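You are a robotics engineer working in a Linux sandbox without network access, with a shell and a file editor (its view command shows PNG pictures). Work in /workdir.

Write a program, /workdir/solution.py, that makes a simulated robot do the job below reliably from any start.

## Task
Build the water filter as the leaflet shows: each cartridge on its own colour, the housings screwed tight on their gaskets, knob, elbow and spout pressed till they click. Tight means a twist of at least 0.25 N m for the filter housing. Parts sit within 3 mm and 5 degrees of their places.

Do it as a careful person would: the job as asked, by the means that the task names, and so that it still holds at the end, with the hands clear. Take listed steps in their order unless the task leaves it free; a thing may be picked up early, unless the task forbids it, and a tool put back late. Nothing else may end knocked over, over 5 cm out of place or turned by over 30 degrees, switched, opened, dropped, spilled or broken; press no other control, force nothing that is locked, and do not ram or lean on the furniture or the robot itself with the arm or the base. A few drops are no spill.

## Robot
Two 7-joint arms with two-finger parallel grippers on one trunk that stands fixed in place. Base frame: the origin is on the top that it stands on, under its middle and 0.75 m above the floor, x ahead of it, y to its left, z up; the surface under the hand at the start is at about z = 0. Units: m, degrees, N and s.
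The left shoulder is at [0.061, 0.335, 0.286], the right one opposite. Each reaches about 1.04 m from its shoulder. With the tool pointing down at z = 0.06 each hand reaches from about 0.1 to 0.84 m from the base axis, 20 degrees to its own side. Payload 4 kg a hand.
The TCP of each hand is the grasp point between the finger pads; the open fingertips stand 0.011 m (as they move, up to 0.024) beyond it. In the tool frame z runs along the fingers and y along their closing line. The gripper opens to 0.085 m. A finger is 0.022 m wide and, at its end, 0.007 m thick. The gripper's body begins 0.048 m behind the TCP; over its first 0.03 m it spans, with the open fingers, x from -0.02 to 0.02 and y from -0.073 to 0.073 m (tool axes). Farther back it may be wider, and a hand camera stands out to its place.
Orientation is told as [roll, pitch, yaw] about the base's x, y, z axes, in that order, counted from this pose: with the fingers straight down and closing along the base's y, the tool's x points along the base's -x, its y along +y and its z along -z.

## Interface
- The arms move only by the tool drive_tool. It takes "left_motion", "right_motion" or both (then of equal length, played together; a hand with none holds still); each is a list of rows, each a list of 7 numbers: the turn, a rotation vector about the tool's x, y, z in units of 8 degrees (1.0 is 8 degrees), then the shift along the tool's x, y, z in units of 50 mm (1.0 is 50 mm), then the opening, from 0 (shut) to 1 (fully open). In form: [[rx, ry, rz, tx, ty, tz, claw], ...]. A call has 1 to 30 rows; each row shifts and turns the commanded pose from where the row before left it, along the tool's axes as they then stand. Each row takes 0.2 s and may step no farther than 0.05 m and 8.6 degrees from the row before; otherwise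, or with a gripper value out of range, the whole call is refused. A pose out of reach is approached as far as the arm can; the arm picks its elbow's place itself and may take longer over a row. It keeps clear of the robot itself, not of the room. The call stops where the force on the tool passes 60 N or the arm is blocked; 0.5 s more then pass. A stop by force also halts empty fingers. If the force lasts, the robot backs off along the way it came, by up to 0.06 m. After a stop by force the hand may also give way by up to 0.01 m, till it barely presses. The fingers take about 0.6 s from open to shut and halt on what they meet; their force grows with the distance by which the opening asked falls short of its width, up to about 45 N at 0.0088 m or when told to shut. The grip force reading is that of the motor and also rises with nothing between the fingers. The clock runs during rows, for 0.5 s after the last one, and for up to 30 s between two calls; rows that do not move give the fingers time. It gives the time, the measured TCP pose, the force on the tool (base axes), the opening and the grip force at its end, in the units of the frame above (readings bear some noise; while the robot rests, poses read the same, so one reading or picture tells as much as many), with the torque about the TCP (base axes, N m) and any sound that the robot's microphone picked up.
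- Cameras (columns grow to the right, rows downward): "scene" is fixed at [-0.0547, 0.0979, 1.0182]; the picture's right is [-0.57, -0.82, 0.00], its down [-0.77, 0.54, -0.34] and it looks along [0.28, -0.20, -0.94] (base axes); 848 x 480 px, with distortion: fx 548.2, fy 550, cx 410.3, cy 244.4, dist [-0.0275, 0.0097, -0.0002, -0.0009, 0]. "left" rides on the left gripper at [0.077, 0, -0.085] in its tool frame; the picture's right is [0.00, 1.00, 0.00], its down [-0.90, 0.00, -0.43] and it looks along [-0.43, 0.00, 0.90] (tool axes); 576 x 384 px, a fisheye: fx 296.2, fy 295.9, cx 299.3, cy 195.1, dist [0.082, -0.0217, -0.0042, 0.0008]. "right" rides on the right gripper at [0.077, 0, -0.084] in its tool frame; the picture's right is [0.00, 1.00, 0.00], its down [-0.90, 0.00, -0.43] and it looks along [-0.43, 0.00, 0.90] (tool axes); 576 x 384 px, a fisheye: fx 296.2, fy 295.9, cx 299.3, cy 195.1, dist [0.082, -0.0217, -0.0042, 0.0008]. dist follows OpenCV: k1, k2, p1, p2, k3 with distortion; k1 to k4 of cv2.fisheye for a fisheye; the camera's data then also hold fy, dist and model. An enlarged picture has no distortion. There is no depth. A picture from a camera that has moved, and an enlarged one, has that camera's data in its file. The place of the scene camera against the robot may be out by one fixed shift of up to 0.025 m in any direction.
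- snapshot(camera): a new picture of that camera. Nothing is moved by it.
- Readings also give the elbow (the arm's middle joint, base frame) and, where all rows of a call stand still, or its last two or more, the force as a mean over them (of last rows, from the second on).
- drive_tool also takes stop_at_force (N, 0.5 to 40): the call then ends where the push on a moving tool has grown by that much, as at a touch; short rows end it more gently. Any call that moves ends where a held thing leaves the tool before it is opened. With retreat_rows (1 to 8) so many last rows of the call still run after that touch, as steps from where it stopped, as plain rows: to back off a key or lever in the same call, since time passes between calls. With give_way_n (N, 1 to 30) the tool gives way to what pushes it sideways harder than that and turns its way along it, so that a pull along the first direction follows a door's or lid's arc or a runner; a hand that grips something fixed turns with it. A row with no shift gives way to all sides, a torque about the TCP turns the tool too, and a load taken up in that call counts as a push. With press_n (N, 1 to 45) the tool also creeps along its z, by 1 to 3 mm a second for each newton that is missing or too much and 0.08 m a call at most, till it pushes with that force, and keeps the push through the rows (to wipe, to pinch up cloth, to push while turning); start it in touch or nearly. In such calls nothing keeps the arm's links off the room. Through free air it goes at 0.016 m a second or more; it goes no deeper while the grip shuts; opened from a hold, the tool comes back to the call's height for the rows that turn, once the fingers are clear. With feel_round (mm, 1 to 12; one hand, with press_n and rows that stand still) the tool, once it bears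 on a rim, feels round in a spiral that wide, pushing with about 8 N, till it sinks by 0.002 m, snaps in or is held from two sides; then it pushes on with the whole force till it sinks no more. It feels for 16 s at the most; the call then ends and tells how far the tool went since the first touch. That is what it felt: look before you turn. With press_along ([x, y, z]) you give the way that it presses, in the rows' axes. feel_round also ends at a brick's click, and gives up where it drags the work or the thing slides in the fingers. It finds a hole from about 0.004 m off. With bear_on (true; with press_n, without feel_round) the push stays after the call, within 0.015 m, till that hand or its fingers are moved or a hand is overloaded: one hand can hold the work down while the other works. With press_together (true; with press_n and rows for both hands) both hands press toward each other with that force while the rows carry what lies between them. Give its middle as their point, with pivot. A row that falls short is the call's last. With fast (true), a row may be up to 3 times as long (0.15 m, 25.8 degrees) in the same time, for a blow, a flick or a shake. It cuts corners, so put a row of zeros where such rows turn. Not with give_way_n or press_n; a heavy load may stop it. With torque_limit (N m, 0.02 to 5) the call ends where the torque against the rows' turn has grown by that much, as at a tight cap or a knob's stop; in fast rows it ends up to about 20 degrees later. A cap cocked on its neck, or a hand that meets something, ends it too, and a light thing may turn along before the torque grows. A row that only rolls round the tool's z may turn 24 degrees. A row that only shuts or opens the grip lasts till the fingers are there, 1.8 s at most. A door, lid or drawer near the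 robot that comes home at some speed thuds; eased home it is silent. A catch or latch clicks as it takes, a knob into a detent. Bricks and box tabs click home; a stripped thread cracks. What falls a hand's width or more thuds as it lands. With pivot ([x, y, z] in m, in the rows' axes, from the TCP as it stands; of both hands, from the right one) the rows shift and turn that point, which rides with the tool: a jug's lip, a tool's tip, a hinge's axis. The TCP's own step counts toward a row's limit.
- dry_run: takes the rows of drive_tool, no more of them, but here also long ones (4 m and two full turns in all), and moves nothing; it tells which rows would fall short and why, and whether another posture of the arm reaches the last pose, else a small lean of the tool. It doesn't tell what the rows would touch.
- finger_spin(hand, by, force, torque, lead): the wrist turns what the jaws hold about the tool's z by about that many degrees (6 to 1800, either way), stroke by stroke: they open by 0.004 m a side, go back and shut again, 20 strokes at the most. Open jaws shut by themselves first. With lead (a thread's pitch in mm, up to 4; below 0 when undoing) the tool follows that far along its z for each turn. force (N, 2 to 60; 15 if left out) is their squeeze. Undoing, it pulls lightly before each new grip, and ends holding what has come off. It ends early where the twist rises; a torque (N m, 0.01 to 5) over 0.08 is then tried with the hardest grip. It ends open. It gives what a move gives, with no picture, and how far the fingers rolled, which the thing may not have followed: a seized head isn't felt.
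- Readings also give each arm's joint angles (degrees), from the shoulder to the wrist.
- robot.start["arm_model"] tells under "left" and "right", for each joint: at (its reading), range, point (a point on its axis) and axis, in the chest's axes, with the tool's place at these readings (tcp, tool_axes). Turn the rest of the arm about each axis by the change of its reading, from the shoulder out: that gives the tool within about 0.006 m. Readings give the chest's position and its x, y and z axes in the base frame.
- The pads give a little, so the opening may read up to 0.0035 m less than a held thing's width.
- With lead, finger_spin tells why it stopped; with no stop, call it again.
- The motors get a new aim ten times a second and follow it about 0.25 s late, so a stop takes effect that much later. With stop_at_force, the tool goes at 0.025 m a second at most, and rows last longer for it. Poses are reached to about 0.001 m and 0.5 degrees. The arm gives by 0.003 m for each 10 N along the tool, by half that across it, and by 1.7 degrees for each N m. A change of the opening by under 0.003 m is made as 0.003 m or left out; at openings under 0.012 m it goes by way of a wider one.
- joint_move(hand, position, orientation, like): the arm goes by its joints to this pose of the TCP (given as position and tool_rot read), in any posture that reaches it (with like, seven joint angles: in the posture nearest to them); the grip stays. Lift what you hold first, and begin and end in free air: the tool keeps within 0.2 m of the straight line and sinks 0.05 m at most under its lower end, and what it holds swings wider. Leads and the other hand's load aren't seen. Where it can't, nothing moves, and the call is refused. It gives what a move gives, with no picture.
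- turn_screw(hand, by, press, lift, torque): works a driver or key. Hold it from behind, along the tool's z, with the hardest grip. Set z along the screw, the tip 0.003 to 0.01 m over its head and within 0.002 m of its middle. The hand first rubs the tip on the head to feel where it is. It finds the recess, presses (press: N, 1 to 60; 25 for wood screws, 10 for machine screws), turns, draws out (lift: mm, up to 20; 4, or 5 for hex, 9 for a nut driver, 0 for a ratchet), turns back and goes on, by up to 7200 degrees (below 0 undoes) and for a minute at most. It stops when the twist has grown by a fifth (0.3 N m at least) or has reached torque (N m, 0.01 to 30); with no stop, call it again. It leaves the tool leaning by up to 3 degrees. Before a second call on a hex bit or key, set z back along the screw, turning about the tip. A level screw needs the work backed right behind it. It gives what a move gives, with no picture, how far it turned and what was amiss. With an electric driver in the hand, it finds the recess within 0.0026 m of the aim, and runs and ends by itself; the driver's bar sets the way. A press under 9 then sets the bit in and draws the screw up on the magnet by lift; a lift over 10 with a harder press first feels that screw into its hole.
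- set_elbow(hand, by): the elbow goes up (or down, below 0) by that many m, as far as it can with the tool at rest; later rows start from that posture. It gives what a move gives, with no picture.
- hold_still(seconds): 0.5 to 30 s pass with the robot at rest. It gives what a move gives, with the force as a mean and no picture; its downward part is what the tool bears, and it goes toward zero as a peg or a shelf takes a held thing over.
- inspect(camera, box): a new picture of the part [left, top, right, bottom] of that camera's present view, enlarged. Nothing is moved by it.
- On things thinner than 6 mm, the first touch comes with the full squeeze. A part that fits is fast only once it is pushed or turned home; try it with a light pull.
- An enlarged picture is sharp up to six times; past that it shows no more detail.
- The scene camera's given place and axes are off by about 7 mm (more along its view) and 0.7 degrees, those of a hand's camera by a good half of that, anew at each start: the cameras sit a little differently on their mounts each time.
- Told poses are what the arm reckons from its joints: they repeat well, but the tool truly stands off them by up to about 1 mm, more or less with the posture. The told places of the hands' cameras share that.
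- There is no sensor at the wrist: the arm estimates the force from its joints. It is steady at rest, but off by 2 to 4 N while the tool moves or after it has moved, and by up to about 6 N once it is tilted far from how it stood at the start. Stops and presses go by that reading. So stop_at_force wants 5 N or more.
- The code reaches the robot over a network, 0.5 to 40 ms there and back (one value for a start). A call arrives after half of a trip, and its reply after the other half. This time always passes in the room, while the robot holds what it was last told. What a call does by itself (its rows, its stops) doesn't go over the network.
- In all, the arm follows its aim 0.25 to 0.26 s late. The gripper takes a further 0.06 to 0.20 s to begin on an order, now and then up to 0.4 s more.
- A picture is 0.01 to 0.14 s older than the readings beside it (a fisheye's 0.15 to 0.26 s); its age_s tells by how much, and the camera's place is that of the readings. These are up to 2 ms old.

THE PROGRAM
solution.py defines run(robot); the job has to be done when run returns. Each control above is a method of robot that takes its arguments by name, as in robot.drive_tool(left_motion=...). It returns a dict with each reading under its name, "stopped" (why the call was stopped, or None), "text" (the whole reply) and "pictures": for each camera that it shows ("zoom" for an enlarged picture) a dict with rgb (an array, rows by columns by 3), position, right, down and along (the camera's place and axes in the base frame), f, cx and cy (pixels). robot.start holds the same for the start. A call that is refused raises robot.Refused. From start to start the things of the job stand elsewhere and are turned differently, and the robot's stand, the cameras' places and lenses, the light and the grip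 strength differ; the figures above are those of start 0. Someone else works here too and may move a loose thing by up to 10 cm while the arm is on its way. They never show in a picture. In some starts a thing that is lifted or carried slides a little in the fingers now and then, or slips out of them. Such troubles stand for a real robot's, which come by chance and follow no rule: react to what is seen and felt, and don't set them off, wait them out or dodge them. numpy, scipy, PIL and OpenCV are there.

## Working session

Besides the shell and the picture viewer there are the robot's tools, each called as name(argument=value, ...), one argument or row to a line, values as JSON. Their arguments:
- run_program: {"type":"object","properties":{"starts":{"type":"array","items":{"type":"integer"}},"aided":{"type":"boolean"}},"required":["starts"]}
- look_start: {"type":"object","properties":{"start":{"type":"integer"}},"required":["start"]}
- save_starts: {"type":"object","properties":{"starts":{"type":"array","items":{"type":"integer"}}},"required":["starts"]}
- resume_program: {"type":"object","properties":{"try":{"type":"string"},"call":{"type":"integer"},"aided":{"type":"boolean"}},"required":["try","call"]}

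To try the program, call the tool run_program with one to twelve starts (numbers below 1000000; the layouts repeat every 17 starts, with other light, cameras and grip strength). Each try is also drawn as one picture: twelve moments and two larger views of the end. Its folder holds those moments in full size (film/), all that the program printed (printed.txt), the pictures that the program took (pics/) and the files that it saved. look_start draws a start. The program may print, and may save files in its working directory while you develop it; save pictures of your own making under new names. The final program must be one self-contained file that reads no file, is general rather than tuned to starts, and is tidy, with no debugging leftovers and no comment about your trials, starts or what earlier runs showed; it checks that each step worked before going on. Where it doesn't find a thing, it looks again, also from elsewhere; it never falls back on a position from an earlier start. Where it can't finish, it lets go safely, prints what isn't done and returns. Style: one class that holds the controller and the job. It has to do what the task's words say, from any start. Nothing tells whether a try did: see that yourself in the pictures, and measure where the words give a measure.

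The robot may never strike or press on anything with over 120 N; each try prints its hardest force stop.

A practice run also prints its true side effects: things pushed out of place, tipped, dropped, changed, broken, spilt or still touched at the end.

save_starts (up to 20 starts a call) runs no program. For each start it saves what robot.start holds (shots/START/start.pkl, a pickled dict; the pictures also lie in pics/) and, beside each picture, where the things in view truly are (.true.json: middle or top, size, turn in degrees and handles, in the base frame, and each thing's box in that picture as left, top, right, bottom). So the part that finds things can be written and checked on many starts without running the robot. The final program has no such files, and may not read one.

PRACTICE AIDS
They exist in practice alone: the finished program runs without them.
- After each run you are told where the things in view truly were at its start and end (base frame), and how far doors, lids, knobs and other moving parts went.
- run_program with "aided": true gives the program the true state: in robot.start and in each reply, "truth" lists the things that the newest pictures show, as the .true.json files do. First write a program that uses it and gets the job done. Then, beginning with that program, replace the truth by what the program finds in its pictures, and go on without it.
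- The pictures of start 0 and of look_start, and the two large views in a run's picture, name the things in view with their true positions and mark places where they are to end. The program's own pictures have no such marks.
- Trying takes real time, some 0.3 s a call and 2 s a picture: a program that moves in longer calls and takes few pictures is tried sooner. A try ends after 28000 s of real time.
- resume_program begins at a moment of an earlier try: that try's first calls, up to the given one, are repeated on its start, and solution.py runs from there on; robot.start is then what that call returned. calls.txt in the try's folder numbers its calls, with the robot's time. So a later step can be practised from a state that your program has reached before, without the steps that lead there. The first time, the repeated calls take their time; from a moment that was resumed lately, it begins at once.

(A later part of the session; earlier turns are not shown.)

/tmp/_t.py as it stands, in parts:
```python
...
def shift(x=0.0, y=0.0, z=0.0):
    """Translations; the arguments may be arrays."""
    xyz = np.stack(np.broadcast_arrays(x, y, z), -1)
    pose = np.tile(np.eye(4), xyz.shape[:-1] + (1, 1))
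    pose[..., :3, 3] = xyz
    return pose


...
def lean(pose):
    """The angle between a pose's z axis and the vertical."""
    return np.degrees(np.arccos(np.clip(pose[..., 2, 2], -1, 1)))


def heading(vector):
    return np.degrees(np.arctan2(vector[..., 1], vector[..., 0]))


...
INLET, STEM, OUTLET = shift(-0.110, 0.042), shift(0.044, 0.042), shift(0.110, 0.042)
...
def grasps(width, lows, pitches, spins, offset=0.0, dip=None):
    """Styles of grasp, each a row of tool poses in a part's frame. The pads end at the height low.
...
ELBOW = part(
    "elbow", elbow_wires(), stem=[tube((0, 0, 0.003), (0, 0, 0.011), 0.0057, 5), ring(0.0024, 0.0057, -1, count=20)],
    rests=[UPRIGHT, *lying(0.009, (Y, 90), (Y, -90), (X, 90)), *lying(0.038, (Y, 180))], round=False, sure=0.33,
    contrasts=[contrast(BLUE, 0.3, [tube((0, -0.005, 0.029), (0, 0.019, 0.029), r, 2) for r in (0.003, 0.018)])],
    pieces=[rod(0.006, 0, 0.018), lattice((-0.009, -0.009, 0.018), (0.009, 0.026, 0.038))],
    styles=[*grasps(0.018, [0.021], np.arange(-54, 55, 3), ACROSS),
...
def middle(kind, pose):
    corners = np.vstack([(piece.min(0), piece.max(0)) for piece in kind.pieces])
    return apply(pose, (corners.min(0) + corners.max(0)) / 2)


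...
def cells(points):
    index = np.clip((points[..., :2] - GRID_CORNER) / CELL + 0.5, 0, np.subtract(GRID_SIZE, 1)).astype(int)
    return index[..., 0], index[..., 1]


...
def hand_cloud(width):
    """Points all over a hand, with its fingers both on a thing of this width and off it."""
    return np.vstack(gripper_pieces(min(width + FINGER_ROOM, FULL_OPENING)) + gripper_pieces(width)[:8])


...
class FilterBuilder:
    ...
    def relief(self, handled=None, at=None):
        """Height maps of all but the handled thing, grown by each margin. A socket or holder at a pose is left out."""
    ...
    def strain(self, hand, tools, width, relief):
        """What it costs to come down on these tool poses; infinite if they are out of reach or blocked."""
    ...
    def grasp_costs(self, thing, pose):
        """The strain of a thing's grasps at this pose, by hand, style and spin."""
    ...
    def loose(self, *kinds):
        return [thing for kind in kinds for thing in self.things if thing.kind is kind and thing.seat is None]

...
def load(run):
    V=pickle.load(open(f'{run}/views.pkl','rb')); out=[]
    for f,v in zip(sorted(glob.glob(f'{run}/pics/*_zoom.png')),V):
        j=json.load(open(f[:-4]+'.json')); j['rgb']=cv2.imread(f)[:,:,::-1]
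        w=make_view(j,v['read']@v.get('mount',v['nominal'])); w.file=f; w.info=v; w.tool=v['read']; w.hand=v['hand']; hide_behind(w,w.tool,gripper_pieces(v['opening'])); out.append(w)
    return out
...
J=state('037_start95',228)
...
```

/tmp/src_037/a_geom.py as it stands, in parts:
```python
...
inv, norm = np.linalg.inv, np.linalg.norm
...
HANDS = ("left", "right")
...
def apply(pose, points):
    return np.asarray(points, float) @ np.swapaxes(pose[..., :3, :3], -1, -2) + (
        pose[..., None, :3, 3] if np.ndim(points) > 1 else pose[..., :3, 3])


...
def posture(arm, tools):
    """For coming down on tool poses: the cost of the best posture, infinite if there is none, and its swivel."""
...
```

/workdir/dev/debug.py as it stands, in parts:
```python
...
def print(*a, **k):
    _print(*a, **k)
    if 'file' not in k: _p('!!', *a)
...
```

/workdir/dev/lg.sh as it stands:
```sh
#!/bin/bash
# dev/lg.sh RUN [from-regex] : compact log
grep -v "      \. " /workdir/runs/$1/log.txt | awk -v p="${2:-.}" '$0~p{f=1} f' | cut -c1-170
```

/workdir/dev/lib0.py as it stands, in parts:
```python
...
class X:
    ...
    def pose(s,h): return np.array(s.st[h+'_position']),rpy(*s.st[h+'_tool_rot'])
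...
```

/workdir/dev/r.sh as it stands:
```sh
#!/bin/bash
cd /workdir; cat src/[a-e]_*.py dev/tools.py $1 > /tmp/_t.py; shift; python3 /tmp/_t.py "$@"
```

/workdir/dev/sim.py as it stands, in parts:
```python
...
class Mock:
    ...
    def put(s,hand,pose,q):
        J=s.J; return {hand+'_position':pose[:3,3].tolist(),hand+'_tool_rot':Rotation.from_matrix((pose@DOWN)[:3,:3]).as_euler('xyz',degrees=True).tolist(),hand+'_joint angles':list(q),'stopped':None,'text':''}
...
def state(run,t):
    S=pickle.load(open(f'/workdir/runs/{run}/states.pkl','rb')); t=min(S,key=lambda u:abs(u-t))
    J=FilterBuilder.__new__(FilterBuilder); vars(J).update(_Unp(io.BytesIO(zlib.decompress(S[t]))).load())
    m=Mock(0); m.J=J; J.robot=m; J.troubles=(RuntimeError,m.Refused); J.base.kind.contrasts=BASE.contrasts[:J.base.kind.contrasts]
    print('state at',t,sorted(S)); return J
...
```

```bash
cd /workdir; cat src/b_wire.py
```

```text
# ---------------------------------------------------------------- wire models
# A model has one row per edge point: place, tangent, the normals of the two faces that meet there,
# and a radius. A row without faces always shows.
# A row with a radius stands for the outline of a rounded edge or tube about that place.

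SHOWS = 0.2  # the least score of a thing that is looked at from near by
MODEL_ERROR = 0.0002
FINE = np.array([0.003, 0.003, 0.003, 5, 5, 5])  # how far a fit to the nearest edges can carry a pose
RANDOM = np.random.default_rng(0)


def wire(places, tangents, face_a, face_b, radius):
    rows = np.column_stack(np.broadcast_arrays(places, tangents, face_a, face_b))
    return np.vstack([np.column_stack([rows, np.full(len(rows), r)]) for r in np.unique([radius, -radius])])


def ring(z, radius, up=1, out=1, count=24, rounding=0.0):
    """A circle about z, between a flat face that looks up or down and a wall that looks out or in."""
    radial = turn(Z, np.arange(count) * 360 / count)[:, :3, 0]
    return wire(z * Z + radius * radial, np.cross(Z, radial), up * Z, out * radial, rounding)


def edge(a, b, face_a, face_b, count=8, rounding=0.0):
    a, way = np.array(a, float), np.subtract(b, a)
    return wire(a + np.outer(np.arange(0.5, count) / count, way), way / norm(way), face_a, face_b, rounding)


def tube(a, b, radius, count=8):
    return edge(a, b, 0 * Z, 0 * Z, count, radius)


def rectangle(x, y, z, up=1, count=8, rounding=0.0):
    """The four level edges of a block with these half widths."""
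    return np.vstack([placed(turn(Z, 90 * k), edge((a, -b, z), (a, b, z), up * Z, X, count, rounding))
                      for k, (a, b) in enumerate(2 * [(x, y), (y, x)])])


def placed(pose, *models):
    model = np.vstack(models)
    model[:, :3] = apply(pose, model[:, :3])
    model[:, 3:12] = (model[:, 3:12].reshape(-1, 3) @ pose[:3, :3].T).reshape(-1, 9)
    return model


def project(view, model, poses):
    """How a model's points show in a view, for poses in the camera's frame."""
    model, poses = model.astype(poses.dtype), poses.reshape(-1, 4, 4)
    back, origin = poses[:, :3, :3].transpose(0, 2, 1), poses[:, None, :3, 3]
    points, tangents = model[:, :3] @ back + origin, model[:, 3:6] @ back
    eye = -(origin @ poses[:, :3, :3])[:, 0]
    seen = np.zeros(points.shape[:2], bool)
    for normals in (model[:, 6:9], model[:, 9:12]):
        seen |= eye @ normals.T > (model[:, :3] * normals).sum(1)
    seen |= ~model[:, 6:12].any(1)
    rounded = model[:, 12] != 0
    if rounded.any():
        side = np.cross(tangents[:, rounded], points[:, rounded])
        size = np.sqrt(np.maximum((side * side).sum(-1) - model[rounded, 12] ** 2, 1e-8))
        side *= (np.sign(model[rounded, 12]) / size)[..., None]
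        points[:, rounded] += side * abs(model[rounded, 12:])
        side = side @ poses[:, :3, :3]
        seen[:, rounded] = np.minimum(*((side * model[rounded, k:k + 3]).sum(-1) for k in (6, 9))) > -0.05
    depth = np.maximum(points[..., 2], 0.01)
    flat = points[..., :2] / depth[..., None]
    at = flat * view.f + view.centre.astype(poses.dtype)
    height, width = view.rgb.shape[:2]
    cells = (np.clip(at[..., 1] + 0.5, 0, height - 1).astype(np.int32) * width
             + np.clip(at[..., 0] + 0.5, 0, width - 1).astype(np.int32))
    return Record(at=at, tangents=tangents[..., :2] - flat * tangents[..., 2:], depth=depth, cells=cells,
                  facing=seen, seen=seen & (depth < view.veil.take(cells)))


def nearest_edges(view, at, normals, span):
    """Along each normal, the offset in pixels of the best edge within span, and how distinct it is (0 to 1)."""
    steps = np.arange(-np.ceil(span) - 1.5, np.ceil(span) + 2, 0.5)
    lines = at[:, None] + steps[:, None] * normals[:, None]
    aside = (normals[:, ::-1] * [1.5, -1.5])[:, None]
    profile = sum(sample(view.log, lines + k * aside) for k in (-1, 0, 1)) / 3
    slope = norm(profile[:, 2:] - profile[:, :-2], axis=2)
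    before, peak, after, steps = slope[:, :-2], slope[:, 1:-1], slope[:, 2:], steps[2:-2]
    merit = (peak >= before) * (peak > after) * np.minimum(peak, 0.12) * np.exp(-(steps / span) ** 2)
    best = np.arange(len(at)), merit.argmax(1)
    bulge = np.minimum(before - 2 * peak + after, -1e-9)[best]
    offsets = steps[best[1]] + 0.25 * (before - after)[best] / bulge
    return offsets, (merit[best] > 0) * np.clip((peak[best] - 0.012) / 0.025, 0, 1)


def adjust(sights, place, sigma, spans):
    """Fits unknowns to the edges in pictures.

    sights lists pairs of view and model; place(unknowns) gives each model's pose in its camera's frame;
    sigma tells how far each unknown may stray from zero; spans are the search widths, round by round.
    """
    sigma = np.maximum(np.asarray(sigma, float), 1e-7)
    unknowns = np.zeros(len(sigma))
    for span in spans:
        poses = np.array([place(unknowns + step) for step in 1e-6 * np.eye(len(sigma) + 1, len(sigma), -1)])
        slopes, offsets, weights, widths = [], [], [], []
        for index, (view, model) in enumerate(sights):
            shown = project(view, model, poses[:, index])
            use = np.flatnonzero(shown.seen[0])
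            if len(use) < 8:
                continue
            at, tangents = shown.at[:, use], shown.tangents[0, use]
            normals = tangents[:, ::-1] * [1, -1] / (norm(tangents, axis=1, keepdims=True) + 1e-9)
            width = max(np.broadcast_to(span, len(sights))[index] * view.f / np.median(shown.depth[0, use]), 2.0)
            offset, weight = nearest_edges(view, at[0], normals, width)
            slopes.append(((at[1:] - at[0]) * normals).sum(-1).T / 1e-6)
            offsets.append(offset)
            weights.append(weight)
            widths.append(np.full(len(use), width))
        if not slopes:
            break
        slopes, offsets, weights, widths = map(np.concatenate, (slopes, offsets, weights, widths))
        step = np.zeros(len(sigma))
        for part in (1, 0.7, 0.5, 0.35, 0.25, 0.25):
            trust = weights / (1 + ((offsets - slopes @ step) / (part * widths)) ** 2) ** 2 / (0.4 * widths) ** 2
            step = np.linalg.solve(slopes.T @ (trust[:, None] * slopes) + np.diag(sigma ** -2),
                                   slopes.T @ (trust * offsets) - unknowns / sigma ** 2)
        unknowns += step
    return unknowns


def edge_map(view, reach):
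    """For twelve directions, how many percent more than its surroundings each pixel is near an edge that runs so."""
    if "gaps" not in view.maps:
        dx, dy = (cv2.Sobel(view.log, cv2.CV_32F, k, 1 - k, scale=125) for k in (1, 0))
        along = np.degrees(np.arctan2(2 * (dx * dy).sum(2), (dx * dx - dy * dy).sum(2))) / 2 + 90
        on_edge = cv2.Canny(dx.astype(np.int16), dy.astype(np.int16), 22, 40, L2gradient=True) > 0
        gaps = (cv2.distanceTransform(np.uint8(~(on_edge & (abs(wrap(2 * (along - angle))) < 34))), cv2.DIST_L2, 3)
                for angle in np.arange(7.5, 180, 15))
        view.maps["gaps"] = [cv2.convertScaleAbs(np.minimum(gap, 31), alpha=8) for gap in gaps]
    if reach not in view.maps:
        near = (np.maximum(1 - (gap / np.float32(8 * reach)) ** 2, 0) for gap in view.maps["gaps"])
        view.maps[reach] = np.array([np.int8(np.rint(100 * (layer - cv2.blur(layer, (6 * reach + 25,) * 2))))
                                     for layer in near])
    return view.maps[reach]


def bare_room(view):
    """For each pixel, how many pixels away the nearest marked edge or the picture's border is."""
    smooth = cv2.GaussianBlur(view.log, (0, 0), 1)
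    slope = norm([cv2.Sobel(smooth, cv2.CV_32F, k, 1 - k, scale=1 / 8) for k in (1, 0)], axis=0).max(2)
    return cv2.distanceTransform(np.uint8((slope < 0.035) & (view.veil > 1)), cv2.DIST_L2, 5)


def match(views, model, poses, slack, gain=None, share=0.8):
    """For many poses, the mean gain of the model's points: by default, for lying within slack of an edge.

    Where less than this share of the points is in sight, the rest of the share counts as missed.
    """
    poses = poses.reshape(-1, 4, 4)
    middles = apply(poses, model[:, :3].mean(0))
    hits, count, whole = np.zeros((3, len(poses)))
    for view in views:
        inside = np.flatnonzero(in_picture(view, middles, 0.1))
        if not len(inside):
            continue
        reach = int(np.clip(slack * view.f / np.median(norm(middles[inside] - view.camera[:3, 3], axis=1)), 2, 30))
        for batch in np.array_split(inside, 1 + len(inside) * len(model) // 50000):
            shown = project(view, model, (inv(view.camera) @ poses[batch]).astype(np.float32))
            if gain:
                gains = gain(view, shown)
            else:
                way = np.arctan2(shown.tangents[..., 1], shown.tangents[..., 0]) * (12 / np.pi) + 24
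                gains = edge_map(view, reach).take(way.astype(np.int32) % 12 * view.veil.size + shown.cells) / 100
            hits[batch] += (shown.seen * gains).sum(1)
            count[batch] += shown.seen.sum(1)
            whole[batch] = np.maximum(whole[batch], shown.facing.sum(1))
    return hits / np.maximum(count, share * whole + 0.01)


def contrast(weights, need, *pairs, leans=(0, 180)):
    """A test that a mix of log red, green and blue is higher by need on one model than on its partner.

    Poses that lean otherwise than given pass untested.
    """
    model = np.vstack([pair[side] for side in (0, 1) for pair in pairs])

    def gain(view, shown):
        if weights not in view.maps:
            view.maps[weights] = view.log @ np.float32(weights)
        inner, outer = np.split(view.maps[weights].take(shown.cells), 2, axis=1)
        shown.seen, shown.facing = (np.logical_and(*np.split(mask, 2, axis=1)) for mask in (shown.seen, shown.facing))
        return np.clip((inner - outer) / need, -0.5, 1)

    def test(views, poses):
        poses = poses.reshape(-1, 4, 4)
        scores, due = np.ones(len(poses)), (lean(poses) >= leans[0]) & (lean(poses) <= leans[1])
        scores[due] = match(views, model, poses[due], 0, gain)
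        return scores

    return test


def edged(model):
    """A test that edges run along this model."""
    return lambda views, poses: match(views, model, poses, 0.004) / 0.45


def outline(kind, pose=None):
    """A part's wire model. Its stem is left out where it stands upright, and so in a holder or port."""
    return kind.wires if pose is not None and lean(pose) < 30 else np.vstack([kind.wires, *kind.stem])


def play(kind, pose):
    """How far a resting part may be off in height and in its two tilts."""
    return np.array(kind.play if lean(pose) < 30 else (0.002, 2, 2))


def likeness(views, kind, pose):
    """How well the pictures show the part at this pose."""
    painted = np.prod([np.clip(1.3 * test(views, pose)[0], 0, 1) for test in kind.contrasts])
    return match(views, outline(kind, pose), pose, 0.002)[0] * painted


def refine(views, model, pose, sigma, span, pivot=None):
    """The pose, fitted to the edges. It may stray by sigma: three lengths, and three angles about the pivot.

    How large a small thing looks tells little of its distance, so each view has a scale of its own.
    """
    centre = model[:, :3].mean(0)
    pivot = shift(*(centre if pivot is None else pivot))

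    def pose_at(step):
        return moved(pose @ pivot, step[:6]) @ inv(pivot)

    def place(step):
        seen = inv([view.camera for view in views]) @ pose_at(step)
        return shift(*(step[6:] * apply(seen, centre).T)) @ seen

    scales = [MODEL_ERROR / norm(model[:, :3].std(0))] * len(views)
    return pose_at(adjust([(view, model) for view in views], place, [*sigma[:3], *np.radians(sigma[3:]), *scales],
                          np.geomspace(span, 0.0005, 7)))


def scatter(poses, spread, pivot, count=4000):
    """Poses strewn at random round the given ones: shifted, and turned about the pivot, by up to spread."""
    poses, steps = RANDOM.choice(poses, count), RANDOM.uniform(-1, 1, (count, 6)) * spread
    centres = apply(poses, pivot)
    return shift(*(centres + steps[:, :3]).T) @ turn(steps[:, 3:], 1) @ shift(*-centres.T) @ poses


def best_fit(views, model, guesses, pivot=None):
    """The score and pose of the best fit. A guess is some poses and how far off they may be; earlier ones go first."""
    best, need = (0, None), SHOWS
    if len(model) <= 8:
        return best
    pivot = model[:, :3].mean(0) if pivot is None else pivot
    for poses, spread in guesses:
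        poses, wide = poses.reshape(-1, 4, 4), spread * (spread > FINE)
        for part, slack in ((1, 0.003), (0.3, 0.002), (0.1, 0.0012)) if wide.any() else [(0, 0.002)]:
            if part:
                poses = np.vstack([poses, scatter(poses, part * wide, pivot)])
            poses = poses[np.argsort(-match(views, model, poses, slack, share=0.3))[:40]]
        pose = refine(views, model, poses[0], np.minimum(spread, FINE), 0.002, pivot)
        score = match(views, model, pose, 0.001, share=0.3)[0]
        if score > need:
            best = score, pose
        need = max(best[0], SHOWS) + 0.08
    return best


def search(views, kind, poses):
    """The distinct likely poses of a part, starting from a grid of poses, as (score, pose) with the best first."""
    model, sigma = outline(kind, poses[0]), (0.01, 0.01, *play(kind, poses[0]) * [1.5, 0.25, 0.25], 10)
    for test in kind.contrasts:
        poses = np.vstack([some[test(views, some) > 0.3] for some in np.array_split(poses, 1 + len(poses) // 150000)])
    for every, keep in ((7, 20000), (1, 1500)):
        poses = poses[np.argsort(-match(views, model[::every], poses, kind.step))[:keep]]
    found = []
    while len(poses) and len(found) < 14:
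        pose = refine(views, model, poses[0], sigma, 1.2 * kind.step)
        found.append((likeness(views, kind, pose), pose))
        alike = poses[:, :3, 2 if kind.round else 1] @ poses[0, :3, 2 if kind.round else 1] > 0.8
        poses = poses[~(alike & (distance(poses, poses[0]) < 0.02))]
    return sorted(found, key=lambda entry: -entry[0])
```

```bash
cd /workdir; cat > /tmp/a1.py <<'E'
for run,t0 in (('038_start85',700),('038_start89',520),('038_start92',240),('038_start94',340)):
    S=pickle.load(open(f'/workdir/runs/{run}/states.pkl','rb')); print(run,[round(k) for k in sorted(S)][:22])
    import contextlib
    with contextlib.redirect_stdout(io.StringIO()): J=state(run,t0)
    t=J.loose(ELBOW)[0]; print(np.round(t.pose,3), 'base yaw',heading(J.base.pose[:,0]), J.base.pose[:3,3])
    goal=J.base.pose@INLET@shift(z=ELBOW.home)
    take=J.grasp_costs(t,t.pose)[...,0]; put=J.grasp_costs(t,goal)[...,0]
    G=ELBOW.grasps[:,0]
    for s in range(len(G)):
        if np.isfinite(take[:,s]).any():
            print(s,'w',ELBOW.widths[s],'appr',np.round(G[s,:3,2],2),'x',np.round(G[s,:3,0],2),'take',np.round(take[:,s],1),'put',np.round(put[:,s],1), 'tilt',round(180-lean(t.pose@G[s])))
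E
cat dev/sim.py /tmp/a1.py > /tmp/a1x.py; time dev/r.sh /tmp/a1x.py
```

```text
038_start85 [81, 161, 291, 315, 426, 524, 554, 596, 637, 677, 715, 753, 793, 834, 875, 912, 972, 994, 1480, 1809, 2255, 2618]
[[ 0.007  0.073 -0.997  0.324]
 [ 0.055 -0.996 -0.072 -0.237]
 [-0.998 -0.054 -0.011  0.013]
 [ 0.     0.     0.     1.   ]] base yaw 13.824557284173066 [ 0.3337 -0.0842  0.    ]
234 w 0.0346 appr [0.67 0.   0.74] x [ 0.74  0.   -0.67] take [ inf 13.5] put [inf inf] tilt 47
236 w 0.0346 appr [0.74 0.   0.67] x [ 0.67  0.   -0.74] take [ inf 12.6] put [inf inf] tilt 41
238 w 0.0346 appr [0.81 0.   0.59] x [ 0.59  0.   -0.81] take [inf 3.2] put [inf inf] tilt 35
240 w 0.0346 appr [0.87 0.   0.5 ] x [ 0.5   0.   -0.87] take [inf  3.] put [inf inf] tilt 29
242 w 0.0346 appr [0.91 0.   0.41] x [ 0.41  0.   -0.91] take [inf 2.8] put [inf inf] tilt 24
244 w 0.0346 appr [0.95 0.   0.31] x [ 0.31  0.   -0.95] take [inf 2.6] put [inf inf] tilt 18
246 w 0.0346 appr [0.98 0.   0.21] x [ 0.21  0.   -0.98] take [inf 2.8] put [inf inf] tilt 12
248 w 0.0346 appr [0.99 0.   0.1 ] x [ 0.1   0.   -0.99] take [3.7 3.5] put [inf inf] tilt 6
250 w 0.0346 appr [ 1.  0. -0.] x [-0.  0. -1.] take [ 3. inf] put [inf inf] tilt 3
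252 w 0.0346 appr [ 0.99  0.   -0.1 ] x [-0.1   0.   -0.99] take [2.6 inf] put [inf inf] tilt 7
254 w 0.0346 appr [ 0.98  0.   -0.21] x [-0.21  0.   -0.98] take [2.7 inf] put [inf inf] tilt 13
256 w 0.0346 appr [ 0.95  0.   -0.31] x [-0.31  0.   -0.95] take [2.9 inf] put [inf inf] tilt 19
258 w 0.0346 appr [ 0.91  0.   -0.41] x [-0.41  0.   -0.91] take [4.2 inf] put [inf inf] tilt 25
260 w 0.0346 appr [ 0.87  0.   -0.5 ] x [-0.5   0.   -0.87] take [32.7  inf] put [inf inf] tilt 31
289 w 0.0346 appr [ 0.91 -0.   -0.41] x [ 0.41 -0.    0.91] take [4.2 inf] put [inf inf] tilt 25
291 w 0.0346 appr [ 0.95 -0.   -0.31] x [ 0.31 -0.    0.95] take [ 3. inf] put [inf inf] tilt 19
293 w 0.0346 appr [ 0.98 -0.   -0.21] x [ 0.21 -0.    0.98] take [2.9 inf] put [inf inf] tilt 13
295 w 0.0346 appr [ 0.99 -0.   -0.1 ] x [ 0.1  -0.    0.99] take [2.9 inf] put [inf inf] tilt 7
297 w 0.0346 appr [ 1. -0. -0.] x [ 0. -0.  1.] take [3.3 inf] put [inf inf] tilt 3
299 w 0.0346 appr [ 0.99 -0.    0.1 ] x [-0.1   0.    0.99] take [4.1 inf] put [inf inf] tilt 6
303 w 0.0346 appr [ 0.95 -0.    0.31] x [-0.31  0.    0.95] take [inf 5.2] put [inf inf] tilt 18
305 w 0.0346 appr [ 0.91 -0.    0.41] x [-0.41  0.    0.91] take [inf 5.5] put [inf inf] tilt 24
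307 w 0.0346 appr [ 0.87 -0.    0.5 ] x [-0.5   0.    0.87] take [inf 5.8] put [inf inf] tilt 29
309 w 0.0346 appr [ 0.81 -0.    0.59] x [-0.59  0.    0.81] take [inf 6.2] put [inf inf] tilt 35
311 w 0.0346 appr [ 0.74 -0.    0.67] x [-0.67  0.    0.74] take [inf 6.8] put [inf inf] tilt 41
313 w 0.0346 appr [ 0.67 -0.    0.74] x [-0.74  0.    0.67] take [inf 7.4] put [inf inf] tilt 47
315 w 0.0346 appr [ 0.59 -0.    0.81] x [-0.81  0.    0.59] take [inf 8.3] put [inf inf] tilt 53
038_start89 [84, 190, 315, 411, 459, 502, 552, 606, 660, 714, 766, 820, 874, 926, 979, 1019, 1069, 1092]
[[ 0.045 -0.879 -0.474  0.285]
 [-0.007 -0.475  0.88  -0.372]
 [-0.999 -0.036 -0.028  0.01 ]
 [ 0.     0.     0.     1.   ]] base yaw 49.32544648699188 [ 0.3381 -0.2002 -0.0004]
038_start92 [83, 169, 228, 260, 292, 324, 358, 390, 423, 456, 489, 523, 556, 589, 623, 657, 703, 726, 786]
[[ 0.025 -0.972 -0.233  0.505]
 [-0.012 -0.233  0.972 -0.06 ]
 [-1.    -0.022 -0.018  0.01 ]
 [ 0.     0.     0.     1.   ]] base yaw -91.3751098274457 [ 0.3843 -0.1542 -0.0005]
038_start94 [80, 163, 295, 320, 358, 396, 433, 471, 510, 550, 586, 625, 663, 700, 738, 776, 833, 854, 932, 988, 1042, 1123]
[[-0.346 -0.743  0.573  0.324]
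 [-0.017 -0.606 -0.795 -0.343]
 [ 0.938 -0.285  0.198  0.011]
 [ 0.     0.     0.     1.   ]] base yaw 148.28422240827018 [ 0.3022 -0.1114 -0.0006]
real	0m1.370s
user	0m2.042s
sys	0m0.117s
```

```bash
cd /workdir; cat > /tmp/a1.py <<'E'
import contextlib
for run,t0 in (('038_start89',520),('038_start92',240),('038_start94',340)):
    with contextlib.redirect_stdout(io.StringIO()): J=state(run,t0)
    t=J.loose(ELBOW)[0]; print(run, middle(t.kind,t.pose))
    print([(o.kind.name,np.round(middle(o.kind,o.pose),3).tolist()) for o in J.things if norm(middle(o.kind,o.pose)-middle(t.kind,t.pose))<.2])
    rel=J.relief(t,t.pose); G=ELBOW.grasps[:,0]
    for s in range(len(G)):
        T=t.pose@G[s]
        if 180-lean(T)<15:
            pts=apply(T,hand_cloud(ELBOW.widths[s])); low=pts[:,2]<rel[0][cells(pts)]
            print(s,ELBOW.widths[s],round(180-lean(T)),[np.round(posture(J.arms[h],T[None])[0],1) for h in HANDS],low.sum(),pts[:,2].min().round(4), pts[low][:2], [J.strain(h,T[None],ELBOW.widths[s],rel) for h in HANDS])
E
cat dev/sim.py /tmp/a1.py > /tmp/a1x.py; time dev/r.sh /tmp/a1x.py; cat src/a_geom.py | sed -n 1,200p
```

```text
038_start89 [ 0.2685 -0.3596  0.0094]
[('base', [0.338, -0.2, 0.028]), ('housing', [0.161, -0.517, 0.029]), ('knob', [0.46, -0.34, 0.009]), ('holder', [0.354, -0.479, 0.011]), ('elbow', [0.268, -0.36, 0.009])]
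246 0.0346 11 [array([inf]), array([inf])] 18 0.0006 [[ 0.2808 -0.3312  0.0133]
 [ 0.2875 -0.343   0.0057]] [array([inf]), array([inf])]
248 0.0346 5 [array([inf]), array([inf])] 20 0.0006 [[ 0.2874 -0.3427  0.005 ]
 [ 0.29   -0.3329  0.0058]] [array([inf]), array([inf])]
250 0.0346 3 [array([inf]), array([inf])] 17 -0.0 [[ 0.2871 -0.3424  0.0092]
 [ 0.2873 -0.3425  0.0042]] [array([inf]), array([inf])]
252 0.0346 8 [array([inf]), array([inf])] 12 -0.0 [[ 0.2871 -0.3423  0.0057]
 [ 0.2894 -0.3321  0.01  ]] [array([inf]), array([inf])]
254 0.0346 14 [array([0.]), array([inf])] 15 0.0 [[ 0.287  -0.3422  0.0072]
 [ 0.2891 -0.3316  0.0106]] [array([inf]), array([inf])]
293 0.0346 14 [array([4.]), array([inf])] 15 0.0 [[ 0.287  -0.3422  0.0072]
 [ 0.2958 -0.3442  0.014 ]] [array([inf]), array([inf])]
295 0.0346 8 [array([inf]), array([inf])] 12 -0.0 [[ 0.2871 -0.3423  0.0057]
 [ 0.2962 -0.3449  0.0119]] [array([inf]), array([inf])]
297 0.0346 3 [array([inf]), array([inf])] 17 -0.0 [[ 0.2871 -0.3424  0.0092]
 [ 0.2873 -0.3425  0.0042]] [array([inf]), array([inf])]
299 0.0346 5 [array([inf]), array([inf])] 20 0.0006 [[ 0.2874 -0.3427  0.005 ]
 [ 0.297  -0.3462  0.0096]] [array([inf]), array([inf])]
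301 0.0346 11 [array([inf]), array([inf])] 18 0.0006 [[ 0.2875 -0.343   0.0057]
 [ 0.2808 -0.3312  0.0133]] [array([inf]), array([inf])]
038_start92 [ 0.4922 -0.0437  0.0091]
[('base', [0.384, -0.154, 0.028]), ('gasket', [0.336, 0.071, 0.012]), ('elbow', [0.492, -0.044, 0.009])]
246 0.0346 11 [array([0.]), array([0.3])] 19 0.0006 [[ 0.4519 -0.0359  0.0222]
 [ 0.4516 -0.0338  0.0114]] [array([inf]), array([inf])]
248 0.0346 5 [array([0.]), array([0.4])] 20 0.0006 [[ 0.4514 -0.0337  0.0202]
 [ 0.4399 -0.0439  0.0453]] [array([inf]), array([inf])]
250 0.0346 2 [array([0.]), array([0.5])] 21 0.0002 [[ 0.4304 -0.0331  0.0474]
 [ 0.4337 -0.0467  0.0477]] [array([inf]), array([inf])]
252 0.0346 7 [array([0.]), array([0.7])] 18 0.0002 [[ 0.45   -0.0289  0.0287]
 [ 0.4506 -0.0301  0.0178]] [array([inf]), array([inf])]
254 0.0346 13 [array([0.]), array([0.8])] 14 0.0002 [[ 0.4502 -0.0286  0.0175]
 [ 0.4511 -0.031   0.0068]] [array([inf]), array([inf])]
293 0.0346 13 [array([1.]), array([0.])] 14 0.0002 [[ 0.523  -0.0369  0.0083]
 [ 0.521  -0.0289  0.0116]] [array([inf]), array([inf])]
295 0.0346 7 [array([1.2]), array([0.])] 18 0.0002 [[ 0.5229 -0.0366  0.0111]
 [ 0.5231 -0.0372  0.0061]] [array([inf]), array([inf])]
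297 0.0346 2 [array([1.3]), array([0.1])] 21 0.0002 [[ 0.5164 -0.039   0.0037]
 [ 0.5231 -0.0374  0.0088]] [array([inf]), array([inf])]
299 0.0346 5 [array([1.6]), array([0.1])] 20 0.0006 [[ 0.5165 -0.0393  0.0037]
 [ 0.5233 -0.0381  0.0088]] [array([inf]), array([inf])]
301 0.0346 11 [array([2.1]), array([0.2])] 19 0.0006 [[ 0.5165 -0.0395  0.0036]
 [ 0.5234 -0.0388  0.0087]] [array([inf]), array([inf])]
038_start94 [ 0.3287 -0.3635  0.0125]
[('housing', [0.202, -0.318, 0.053]), ('housing', [0.202, -0.491, 0.052]), ('spout', [0.305, -0.486, 0.072]), ('housing', [0.186, -0.408, 0.031]), ('holder', [0.304, -0.38, 0.01]), ('elbow', [0.329, -0.364, 0.013])]
"""Builds the water filter of the leaflet with two arms and their hand cameras.

Things are found by matching wire models to the edges in enlarged pictures. Each grasp is planned
for reach and clearance at both ends, and each part is measured in the fingers before it is fitted.
Poses are 4 x 4 matrices, lengths are in m and angles in degrees.
"""
from contextlib import suppress
from itertools import permutations, product
from types import SimpleNamespace as Record

import cv2
import numpy as np
from scipy.spatial import cKDTree
from scipy.spatial.transform import Rotation

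inv, norm = np.linalg.inv, np.linalg.norm
X, Y, Z = np.eye(3)
HANDS = ("left", "right")


# ---------------------------------------------------------------- geometry

def shift(x=0.0, y=0.0, z=0.0):
    """Translations; the arguments may be arrays."""
    xyz = np.stack(np.broadcast_arrays(x, y, z), -1)
    pose = np.tile(np.eye(4), xyz.shape[:-1] + (1, 1))
    pose[..., :3, 3] = xyz
    return pose


def turn(axis, degrees):
    """Rotations about an axis; the angle may be an array."""
    vectors = np.radians(degrees)[..., None] * np.asarray(axis, float)
    pose = np.tile(np.eye(4), vectors.shape[:-1] + (1, 1))
    pose[..., :3, :3] = Rotation.from_rotvec(vectors.reshape(-1, 3)).as_matrix().reshape(vectors.shape + (3,))
    return pose


def frame(position, axes):
    pose = shift(*position)
    pose[:3, :3] = axes
    return pose


def moved(pose, step):
    """The pose shifted by step[:3] and turned about its own origin by the rotation vector step[3:]."""
    return frame(pose[:3, 3] + step[:3], Rotation.from_rotvec(step[3:]).as_matrix() @ pose[:3, :3])


def apply(pose, points):
    return np.asarray(points, float) @ np.swapaxes(pose[..., :3, :3], -1, -2) + (
        pose[..., None, :3, 3] if np.ndim(points) > 1 else pose[..., :3, 3])


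def rotation_between(a, b):
    """The rotation vector, in degrees and in a's axes, that turns a into b."""
    return Rotation.from_matrix(a[:3, :3].T @ b[:3, :3]).as_rotvec(degrees=True)


def distance(a, b):
    return norm(a[..., :3, 3] - b[..., :3, 3], axis=-1)


def lean(pose):
    """The angle between a pose's z axis and the vertical."""
    return np.degrees(np.arccos(np.clip(pose[..., 2, 2], -1, 1)))


def heading(vector):
    return np.degrees(np.arctan2(vector[..., 1], vector[..., 0]))


def raised(pose, level):
    return shift(z=np.maximum(level - pose[..., 2, 3], 0)) @ pose


def wrap(degrees):
    return (degrees + 180) % 360 - 180


DOWN = turn(Y, 180)


# ---------------------------------------------------------------- arm kinematics

def arm_layout(model, chest):
    """Shoulder place, link lengths and joint senses, from the arm stretched out at zero angles."""
    pose, points, axes = chest, [], []
    for point, axis, at in zip(model["point"], model["axis"], model["at"]):
        points.append(apply(pose, point))
        axes.append(pose[:3, :3] @ axis)
        pose = pose @ shift(*point) @ turn(np.array(axis) / norm(axis), -at) @ inv(shift(*point))
    heights = [points[1][2], points[3][2], points[5][2], apply(pose, model["tcp"])[2]]
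    return Record(shoulder=np.array([*points[0][:2], heights[0]]), links=np.diff(heights),
                  sense=np.sign([axis[2 - i % 2] for i, axis in enumerate(axes)]),
                  limits=np.array(model["range"], float))


def arm_forward(arm, joints):
    """The elbow, wrist and tool poses at these joint angles."""
    angles = np.moveaxis(np.asarray(joints) * arm.sense, -1, 0)
    elbow = shift(*arm.shoulder) @ turn(Z, angles[0]) @ turn(Y, angles[1]) @ shift(z=arm.links[0])
    wrist = elbow @ turn(Z, angles[2]) @ turn(Y, angles[3]) @ shift(z=arm.links[1])
    tool = wrist @ turn(Z, angles[4]) @ turn(Y, angles[5]) @ shift(z=arm.links[2]) @ turn(Z, angles[6] + 180)
    return elbow, wrist, tool


def euler_angles(pose):
    """The turns about z, y and z again that make up a rotation."""
    return np.stack([heading(pose[..., :3, 2]), lean(pose), heading(pose[..., 2, :2] * [-1, 1])], -1)


def arm_inverse(arm, tool, swivel=0):
    """Joint angles for tool poses, with the elbow up or swung aside by swivel.

    Also tells by how many degrees they keep off limits and singularities.
    """
    upper, fore, hand = arm.links
    span = tool[..., :3, 3] - hand * tool[..., :3, 2] - arm.shoulder
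    length, radius = norm(span, axis=-1), norm(span[..., :2], axis=-1)
    bend = np.arccos(np.clip((length ** 2 - upper ** 2 - fore ** 2) / (2 * upper * fore), -1, 1))
    lift = np.arctan2(radius, span[..., 2]) - np.arctan2(fore * np.sin(bend), upper + fore * np.cos(bend))
    bend, lift = np.degrees(bend), np.degrees(lift)
    upper_arm = turn(span / length[..., None], swivel) @ turn(Z, heading(span)) @ turn(Y, lift)
    shoulder = euler_angles(upper_arm)
    shoulder = np.where(abs(shoulder[..., 2:]) > 90, wrap(shoulder * [1, -1, 1] + [180, 0, 180]), shoulder)
    wrist = euler_angles(np.swapaxes(upper_arm @ turn(Y, bend), -1, -2) @ tool @ turn(Z, 180))
    joints = np.concatenate([shoulder, bend[..., None], wrist], -1) * arm.sense
    room = np.minimum(joints - arm.limits[:, 0], arm.limits[:, 1] - joints) - [25, 0, 0, 0, 50, 0, 12]
    return joints, np.minimum(room.min(-1), np.minimum(bend - 20, wrist[..., 1] - 4))


def posture(arm, tools):
    """For coming down on tool poses: the cost of the best posture, infinite if there is none, and its swivel."""
    swivels, costs = np.array([0, 30, -30]), []
    for swivel in swivels:
        joints, room = arm_inverse(arm, np.array([raised(tools, level) for level in (0, 0.14, 0.28)]), swivel)
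        cost = np.maximum(15 - room.min(0), 0) / 8 + 1.5 * (abs(joints[..., 6]).max(0) / 150) ** 4 + abs(swivel) / 25
        costs.append(np.where((room.min(0) > 0) & (np.ptp(joints, axis=0).max(-1) < 60), cost, np.inf))
    return np.min(costs, axis=0), swivels[np.argmin(costs, axis=0)]


def tuck(arm, joints, reach, level):
    """These joint angles, but with the hand pointing down at this reach from the shoulder."""
    near = arm_inverse(arm, shift(arm.shoulder[0] + reach, arm.shoulder[1], max(level, 0.6 - reach)) @ DOWN)[0]
    return np.where(np.arange(7) % 2, near, joints)


def fingertip(opening):
    """How far the fingertips stand beyond the TCP at this opening."""
    return np.sqrt(0.0571 ** 2 - (opening / 2 - 0.0049) ** 2) - 0.0325


# ---------------------------------------------------------------- pictures

def make_view(picture, camera):
    """An enlarged (pinhole) picture. Its veil holds, for each pixel, the depth beyond which nothing shows."""
    rgb = picture["rgb"].astype(np.float32)
    log = np.log(cv2.GaussianBlur(rgb, (0, 0), 0.9) + 0.25 * rgb.mean() + 1)
    veil = np.pad(np.full(np.subtract(rgb.shape[:2], 6), 9, np.float32), 3)
    return Record(rgb=rgb, log=log, veil=veil, maps={}, camera=camera, f=picture["f"],
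                  centre=np.array([picture["cx"], picture["cy"]]))


def hide_behind(view, pose, pieces):
    """Adds convex pieces to the view's veil, each hiding what lies beyond its top."""
    for piece in pieces:
        depth = apply(inv(view.camera) @ pose, piece)[:, 2]
        if depth.min() > 0.02:
            outline = cv2.convexHull(pixels(view, apply(pose, piece)).astype(np.int32))
            covered = cv2.fillConvexPoly(np.zeros(view.veil.shape, np.uint8), outline, 1) > 0
            top = depth[piece[:, 2] > piece[:, 2].max() - 0.004].max()
            view.veil[covered] = np.minimum(view.veil[covered], top + 0.002)


def camera_pose(picture):
    axes = np.array([picture["right"], picture["down"], picture["along"]]).T
    return frame(picture["position"], Rotation.from_matrix(axes).as_matrix())


def pixels(view, points):
    local = apply(inv(view.camera), points)
    return view.centre + view.f * local[..., :2] / np.maximum(local[..., 2:], 1e-3)


def in_picture(view, points, beyond=0.0):
    return (abs(pixels(view, points) / len(view.veil) - 0.5) < 0.5 + beyond).all(-1)


def sample(image, at):
    at = at.astype(np.float32)
    return cv2.remap(image, at[..., 0], at[..., 1], cv2.INTER_LINEAR, borderMode=cv2.BORDER_REPLICATE)


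def colour_at(view, points):
    """The median colour at some points, as two hues and a lightly weighted brightness."""
    red, green, blue = np.log(np.median(sample(view.rgb, pixels(view, points)[None])[0], axis=0) + 8)
    return np.array([red - green, blue - green, 0.3 * green])
real	0m0.992s
user	0m1.437s
sys	0m0.063s
```

```bash
cd /workdir; for r in runs/*; do f=$r/log.txt; [ -f $f ] || continue; grep -q "DROP" $f && continue; n=$(grep -c "INSTALL" $f); s=$(grep "slipped out" $f | awk '{printf "%s@%s ", $3,$1}'); [ $n -ge 6 ] && echo "$(basename $r) $n $s"; done | column -c 200
```

```text
bash: column: command not found
```

```bash
cd /workdir; echo == 95; dev/lg.sh 038_start95 "DROP elbow" | head -70; echo == 93; dev/lg.sh 038_start93 "DROP elbow" | head -50
```

```text
== 95
 164.6 ** DROP elbow [ 0.4518 -0.2743  0.1725]
 165.9    forget elbow [ 0.4515 -0.2743  0.1725]
 165.9 !! elbow: it slipped out of the fingers
 165.9   find_base
 177.7    follow base #10 0.69 True d (1.1 -0.2 0.0|0.0 0.0 0.0)
 192.0   found elbow [ 0.4296 -0.3767  0.0145] lean 89 0.65  pic 23
 211.5    locate #11 0.53 True [ 0.429  -0.378   0.0103] lean 89 d (-0.7 -1.2 -4.2|1.2 -3.7 0.5)
 211.5   plan elbow left cost 7.5 tilt 35 w 0.035 [ 0.429  -0.378   0.0103] lean 89 
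 226.5    follow elbow #12 0.71 True d (0.5 -0.3 2.0|-1.9 1.6 -0.2)
 232.7    follow elbow #13 0.69 True d (0.3 0.3 0.6|0.8 1.7 -0.2)
 243.5    forget elbow [ 0.4302 -0.3783  0.0399]
 245.0 !! elbow: it slipped out of the fingers
 245.0   find_base
 252.4    follow base #14 0.70 True d (0.1 -0.5 0.1|-0.0 -0.0 -0.0)
 263.3    forget housing [ 0.2526 -0.3687  0.0536]
 263.3    forget housing [ 0.2449 -0.4759  0.0326]
 263.3    forget knob [ 0.355  -0.3646  0.0138]
 263.3   found housing [ 0.2615 -0.3644  0.0533] lean 0 0.52  pic 29
 275.0    locate #15 0.47 True [ 0.2617 -0.364   0.0547] lean 0 d (0.2 0.4 1.3|0.1 0.0 0.0)
 275.0   found housing [ 0.2894 -0.4926  0.0301] lean 90 0.44  pic 29
 280.9    locate #16 0.46 True [ 0.2901 -0.4917  0.0323] lean 90 d (0.7 0.9 2.2|-0.1 0.0 -0.2)
 280.9   found knob [ 0.3638 -0.3661  0.0139] lean 0 0.83  pic 29
 290.8    locate #17 0.69 True [ 0.3633 -0.3661  0.0147] lean 0 d (-0.5 0.0 0.7|0.4 0.2 -0.0)
 290.8   found elbow [ 0.4357 -0.3996  0.0144] lean 89 0.56  pic 29
 309.5    locate #18 0.44 True [ 0.4348 -0.3999  0.0098] lean 92 d (-0.8 -0.2 -4.7|-1.4 -1.5 1.0)
 325.4    bare spots [[0.15, -0.24, 0.0], [0.47, -0.62, 0.0], [0.5, 0.19, 0.0], [0.26, -0.04, 0.0]]
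 325.4   plan elbow left cost 10.9 tilt 37 w 0.035 [ 0.4348 -0.3999  0.0098] lean 91 
 354.5    follow elbow #19 0.65 True d (0.2 -0.1 2.1|-0.2 0.5 -0.1)
 358.9    follow elbow #20 0.67 True d (-0.1 -0.0 0.5|-0.5 -0.5 0.0)
 364.0    forget elbow [ 0.435  -0.4001  0.0123]
 364.0 !! elbow: the fingers missed it
 364.0   find_base
 372.6    follow base #21 0.72 True d (-0.0 0.1 0.1|0.0 -0.0 -0.0)
 383.0    forget housing [ 0.2617 -0.364   0.0547]
 383.0    forget housing [ 0.2901 -0.4917  0.0323]
 383.0    forget knob [ 0.3633 -0.3661  0.0147]
 383.0    forget spout [ 0.355  -0.5351  0.0725]
 383.0   found housing [ 0.2798 -0.3723  0.054 ] lean 0 0.57  pic 44
 395.2    locate #22 0.44 True [ 0.2795 -0.3725  0.0548] lean 0 d (-0.3 -0.2 0.8|-0.1 0.0 0.0)
 395.2   found housing [ 0.3089 -0.4894  0.0311] lean 90 0.48  pic 44
 401.4    locate #23 0.46 True [ 0.309  -0.4892  0.0318] lean 90 d (0.1 0.1 0.8|0.0 -0.0 -0.2)
 401.4   found knob [ 0.3812 -0.3626  0.0141] lean 0 0.90  pic 44
 411.9    locate #24 0.68 True [ 0.3806 -0.3629  0.0144] lean 0 d (-0.6 -0.2 0.2|-0.4 0.3 0.0)
 411.9   found elbow [ 0.4441 -0.414   0.023 ] lean 0 0.70  pic 44
 430.6    locate #25 0.35 True [ 0.4425 -0.4148  0.0138] lean 17 d (-1.6 -0.8 -9.1|16.1 3.8 -1.5)
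 430.6   found spout [ 0.3916 -0.533   0.0726] lean 2 0.45  pic 44
 449.0    locate #26 0.39 True [ 0.3913 -0.5327  0.0742] lean 2 d (-0.3 0.3 1.5|-0.7 0.3 -1.4)
 449.0   plan elbow right cost 2.0 tilt 11 w 0.018 [ 0.4425 -0.4148  0.0138] lean 16 
 458.8    follow elbow #27 0.22 True d (-0.2 0.0 -0.0|0.1 -0.0 -8.4)
 465.0    follow elbow #28 0.00 False d (0.0 0.0 0.0|-0.0 0.0 0.0)
 465.0    forget elbow [ 0.4423 -0.4148  0.0138]
 465.0 !! elbow: the elbow isn't where it was
 465.0   find_base
 477.4    follow base #29 0.69 True d (-0.1 -0.3 0.0|0.0 -0.0 -0.1)
 489.3   found elbow [ 0.4442 -0.415   0.023 ] lean 0 0.63  pic 58
 509.3    locate #30 0.32 True [ 0.44   -0.4143  0.0138] lean 25 d (-4.3 0.8 -9.2|20.0 15.5 0.7)
 509.3   plan elbow right cost 5.7 tilt 20 w 0.035 [ 0.44   -0.4143  0.0138] lean 25 
 521.4    follow elbow #31 0.23 True d (-5.7 1.8 -0.0|-0.1 0.0 6.1)
 526.7    follow elbow #32 0.21 True d (-0.6 -0.8 0.0|0.0 -0.0 0.1)
 530.7    forget elbow [ 0.4337 -0.4133  0.0138]
 530.7 !! elbow: the fingers missed it
 530.7   find_base
 546.8    follow base #33 0.72 True d (-0.1 0.1 0.0|0.0 -0.0 0.0)
 558.5    forget knob [ 0.3806 -0.3629  0.0144]
 558.5   found knob [ 0.3819 -0.3664  0.0141] lean 0 0.86  pic 64
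 569.0    locate #34 0.68 True [ 0.3812 -0.3668  0.0151] lean 0 d (-0.6 -0.3 1.1|-0.1 0.2 -0.0)
 569.0   found elbow [ 0.452  -0.4009  0.0149] lean 89 0.57  pic 64
 589.9    locate #35 0.47 True [ 0.4509 -0.4007  0.0098] lean 90 d (-1.1 0.2 -5.1|0.9 -0.6 -1.8)
 605.8    bare spots [[0.18, -0.25, 0.0], [0.48, -0.62, 0.0], [0.5, 0.19, 0.0], [0.26, -0.04, 0.0]]
 605.8   plan elbow right cost 17.3 tilt 6 w 0.035 [ 0.4509 -0.4007  0.0098] lean 90 via (267.4 -20.6 9.0|100.8 41.8 -100.8)
== 93
 170.2 ** DROP elbow [ 0.365  -0.0858  0.0941]
 173.6    forget elbow [ 0.365  -0.0858  0.094 ]
 173.6 !! elbow: it slipped out of the fingers
 173.6   find_base
 187.1    follow base #12 0.75 True d (-0.3 0.4 -0.0|-0.0 -0.0 -0.0)
 190.8   found elbow [ 0.3645 -0.0854  0.0489] lean 0 0.56  pic 24
 210.0    locate #13 0.55 True [ 0.3644 -0.0855  0.0481] lean 1 d (-0.0 -0.1 -0.8|-0.0 0.6 -1.1)
 210.0   push_home
 224.7    follow base #14 0.75 True d (0.2 -0.1 -0.0|0.0 -0.0 0.0)
 224.7    examine #15 0.54 (0.8 -0.3 31.3|-0.5 -2.0 -5.3) lean 2.1 False
 238.2    press clicked
 241.9    follow base #16 0.75 True d (-0.2 0.3 -0.0|-0.0 -0.0 -0.1)
 241.9    examine #17 0.44 (-0.7 0.8 29.5|0.9 1.1 -5.2) lean 1.5 True
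 241.9 !! The elbow is fast, but seems to point 5 degrees aside.
 241.9 INSTALL knob
 241.9   plan knob right cost 1.0 tilt 11 w 0.026 [ 0.3055 -0.4096  0.0132] lean 0 
 251.2    follow knob #18 0.74 True d (-1.9 -0.0 0.4|-0.1 -0.0 0.0)
 256.6    follow knob #19 0.66 True d (0.2 0.2 0.6|0.0 0.1 -0.0)
 261.2   insert
 265.9    load #20 0.72 True d (-0.1 0.0 -0.0|0.0 0.0 -0.0)
 265.9    follow base #21 0.68 True d (-0.5 -0.2 -0.0|-0.0 -0.0 0.1)
 269.4 ** DROP knob [ 0.3483 -0.2392  0.0952]
 270.8    forget knob [ 0.3483 -0.2392  0.0951]
 270.8 !! knob: it slipped out of the fingers
 270.8   find_base
 283.4    follow base #22 0.75 True d (0.7 0.1 -0.0|-0.0 -0.0 -0.0)
 287.1   found knob [ 0.3489 -0.2382  0.0516] lean 0 0.52  pic 33
 297.1    locate #23 0.71 True [ 0.3485 -0.2383  0.0535] lean 0 d (-0.4 -0.1 1.9|0.3 0.4 0.0)
 297.1   push_home
 312.3    follow base #24 0.74 True d (-0.5 0.0 -0.0|0.0 0.0 0.0)
 312.3    examine #25 0.67 (0.0 -0.1 44.0|0.1 0.1 -0.0) lean 0.1 False
 323.0    press clicked
 326.7    follow base #26 0.71 True d (-0.1 -0.2 0.0|-0.0 0.0 -0.0)
 326.7    examine #27 0.77 (-0.0 -0.1 42.0|-0.3 -0.1 -0.0) lean 0.3 True
 334.5 END cpu 62
```

```bash
cd /workdir; for r in runs/*; do f=$r/log.txt; [ -f $f ] || continue; grep -q "DROP" $f && continue; n=$(grep -c "INSTALL" $f); s=$(grep "slipped out" $f | awk '{printf "%s@%s ", $3,$1}'); [ $n -ge 6 ] && echo -n "$(basename $r) $n $s | "; done; echo; cat runs/038_start95/calls.txt | head -5; ls runs/038_start95 | head -20; ls runs/038_start95/film
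```

```text
015_start7 6 gasket:@300.8  | 017_start3 8  | 017_start7 6  | 018_start3 10  | 018_start9 9  | 021_start12 10  | 021_start3 11  | 021_start4 10  | 021_start9 12  | 023_start34 12  | 023_start35 12  | 023_start36 12  | 023_start37 12  | 023_start38 12 gasket:@441.5  | 023_start41 12  | 023_start42 11  | 026_start51 12  | 026_start52 12  | 026_start55 12  | 026_start56 12  | 026_start59 10  | 026_start63 12  | 032_start70 12  | 032_start74 12 gasket:@361.9  | 032_start78 12  | 032_start81 12  | 032_start82 12  | 032_start84 12  | 033_start68 12  | 033_start69 12  | 033_start72 12 housing:@726.6  | 033_start73 12  | 033_start75 12  | 033_start76 11  | 033_start77 12 cartridge:@525.9  | 033_start79 12  | 033_start80 12  | 033_start83 12  | 037_start85 12  | 037_start88 12  | 037_start89 12  | 037_start90 12  | 037_start91 12  | 037_start92 12  | 037_start93 12 gasket:@342.6 gasket:@395.8 gasket:@438.7  | 037_start94 12  | 037_start96 12  | 
1 4.6 s joint_move
2 9.0 s joint_move
3 10.1 s hold_still
4 10.1 s inspect
5 11.2 s hold_still
calls.txt
film
film.png
fit001.jpg
fit002.jpg
fit003.jpg
fit004.jpg
fit005.jpg
fit006.jpg
fit007.jpg
fit008.jpg
fit009.jpg
fit010.jpg
fit011.jpg
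fit012.jpg
fit013.jpg
fit014.jpg
fit015.jpg
fit016.jpg
fit017.jpg
00_0s.png
01_30s.png
02_59s.png
03_116s.png
04_144s.png
05_183s.png
06_245s.png
07_324s.png
08_412s.png
09_595s.png
10_752s.png
11_885s.png
```

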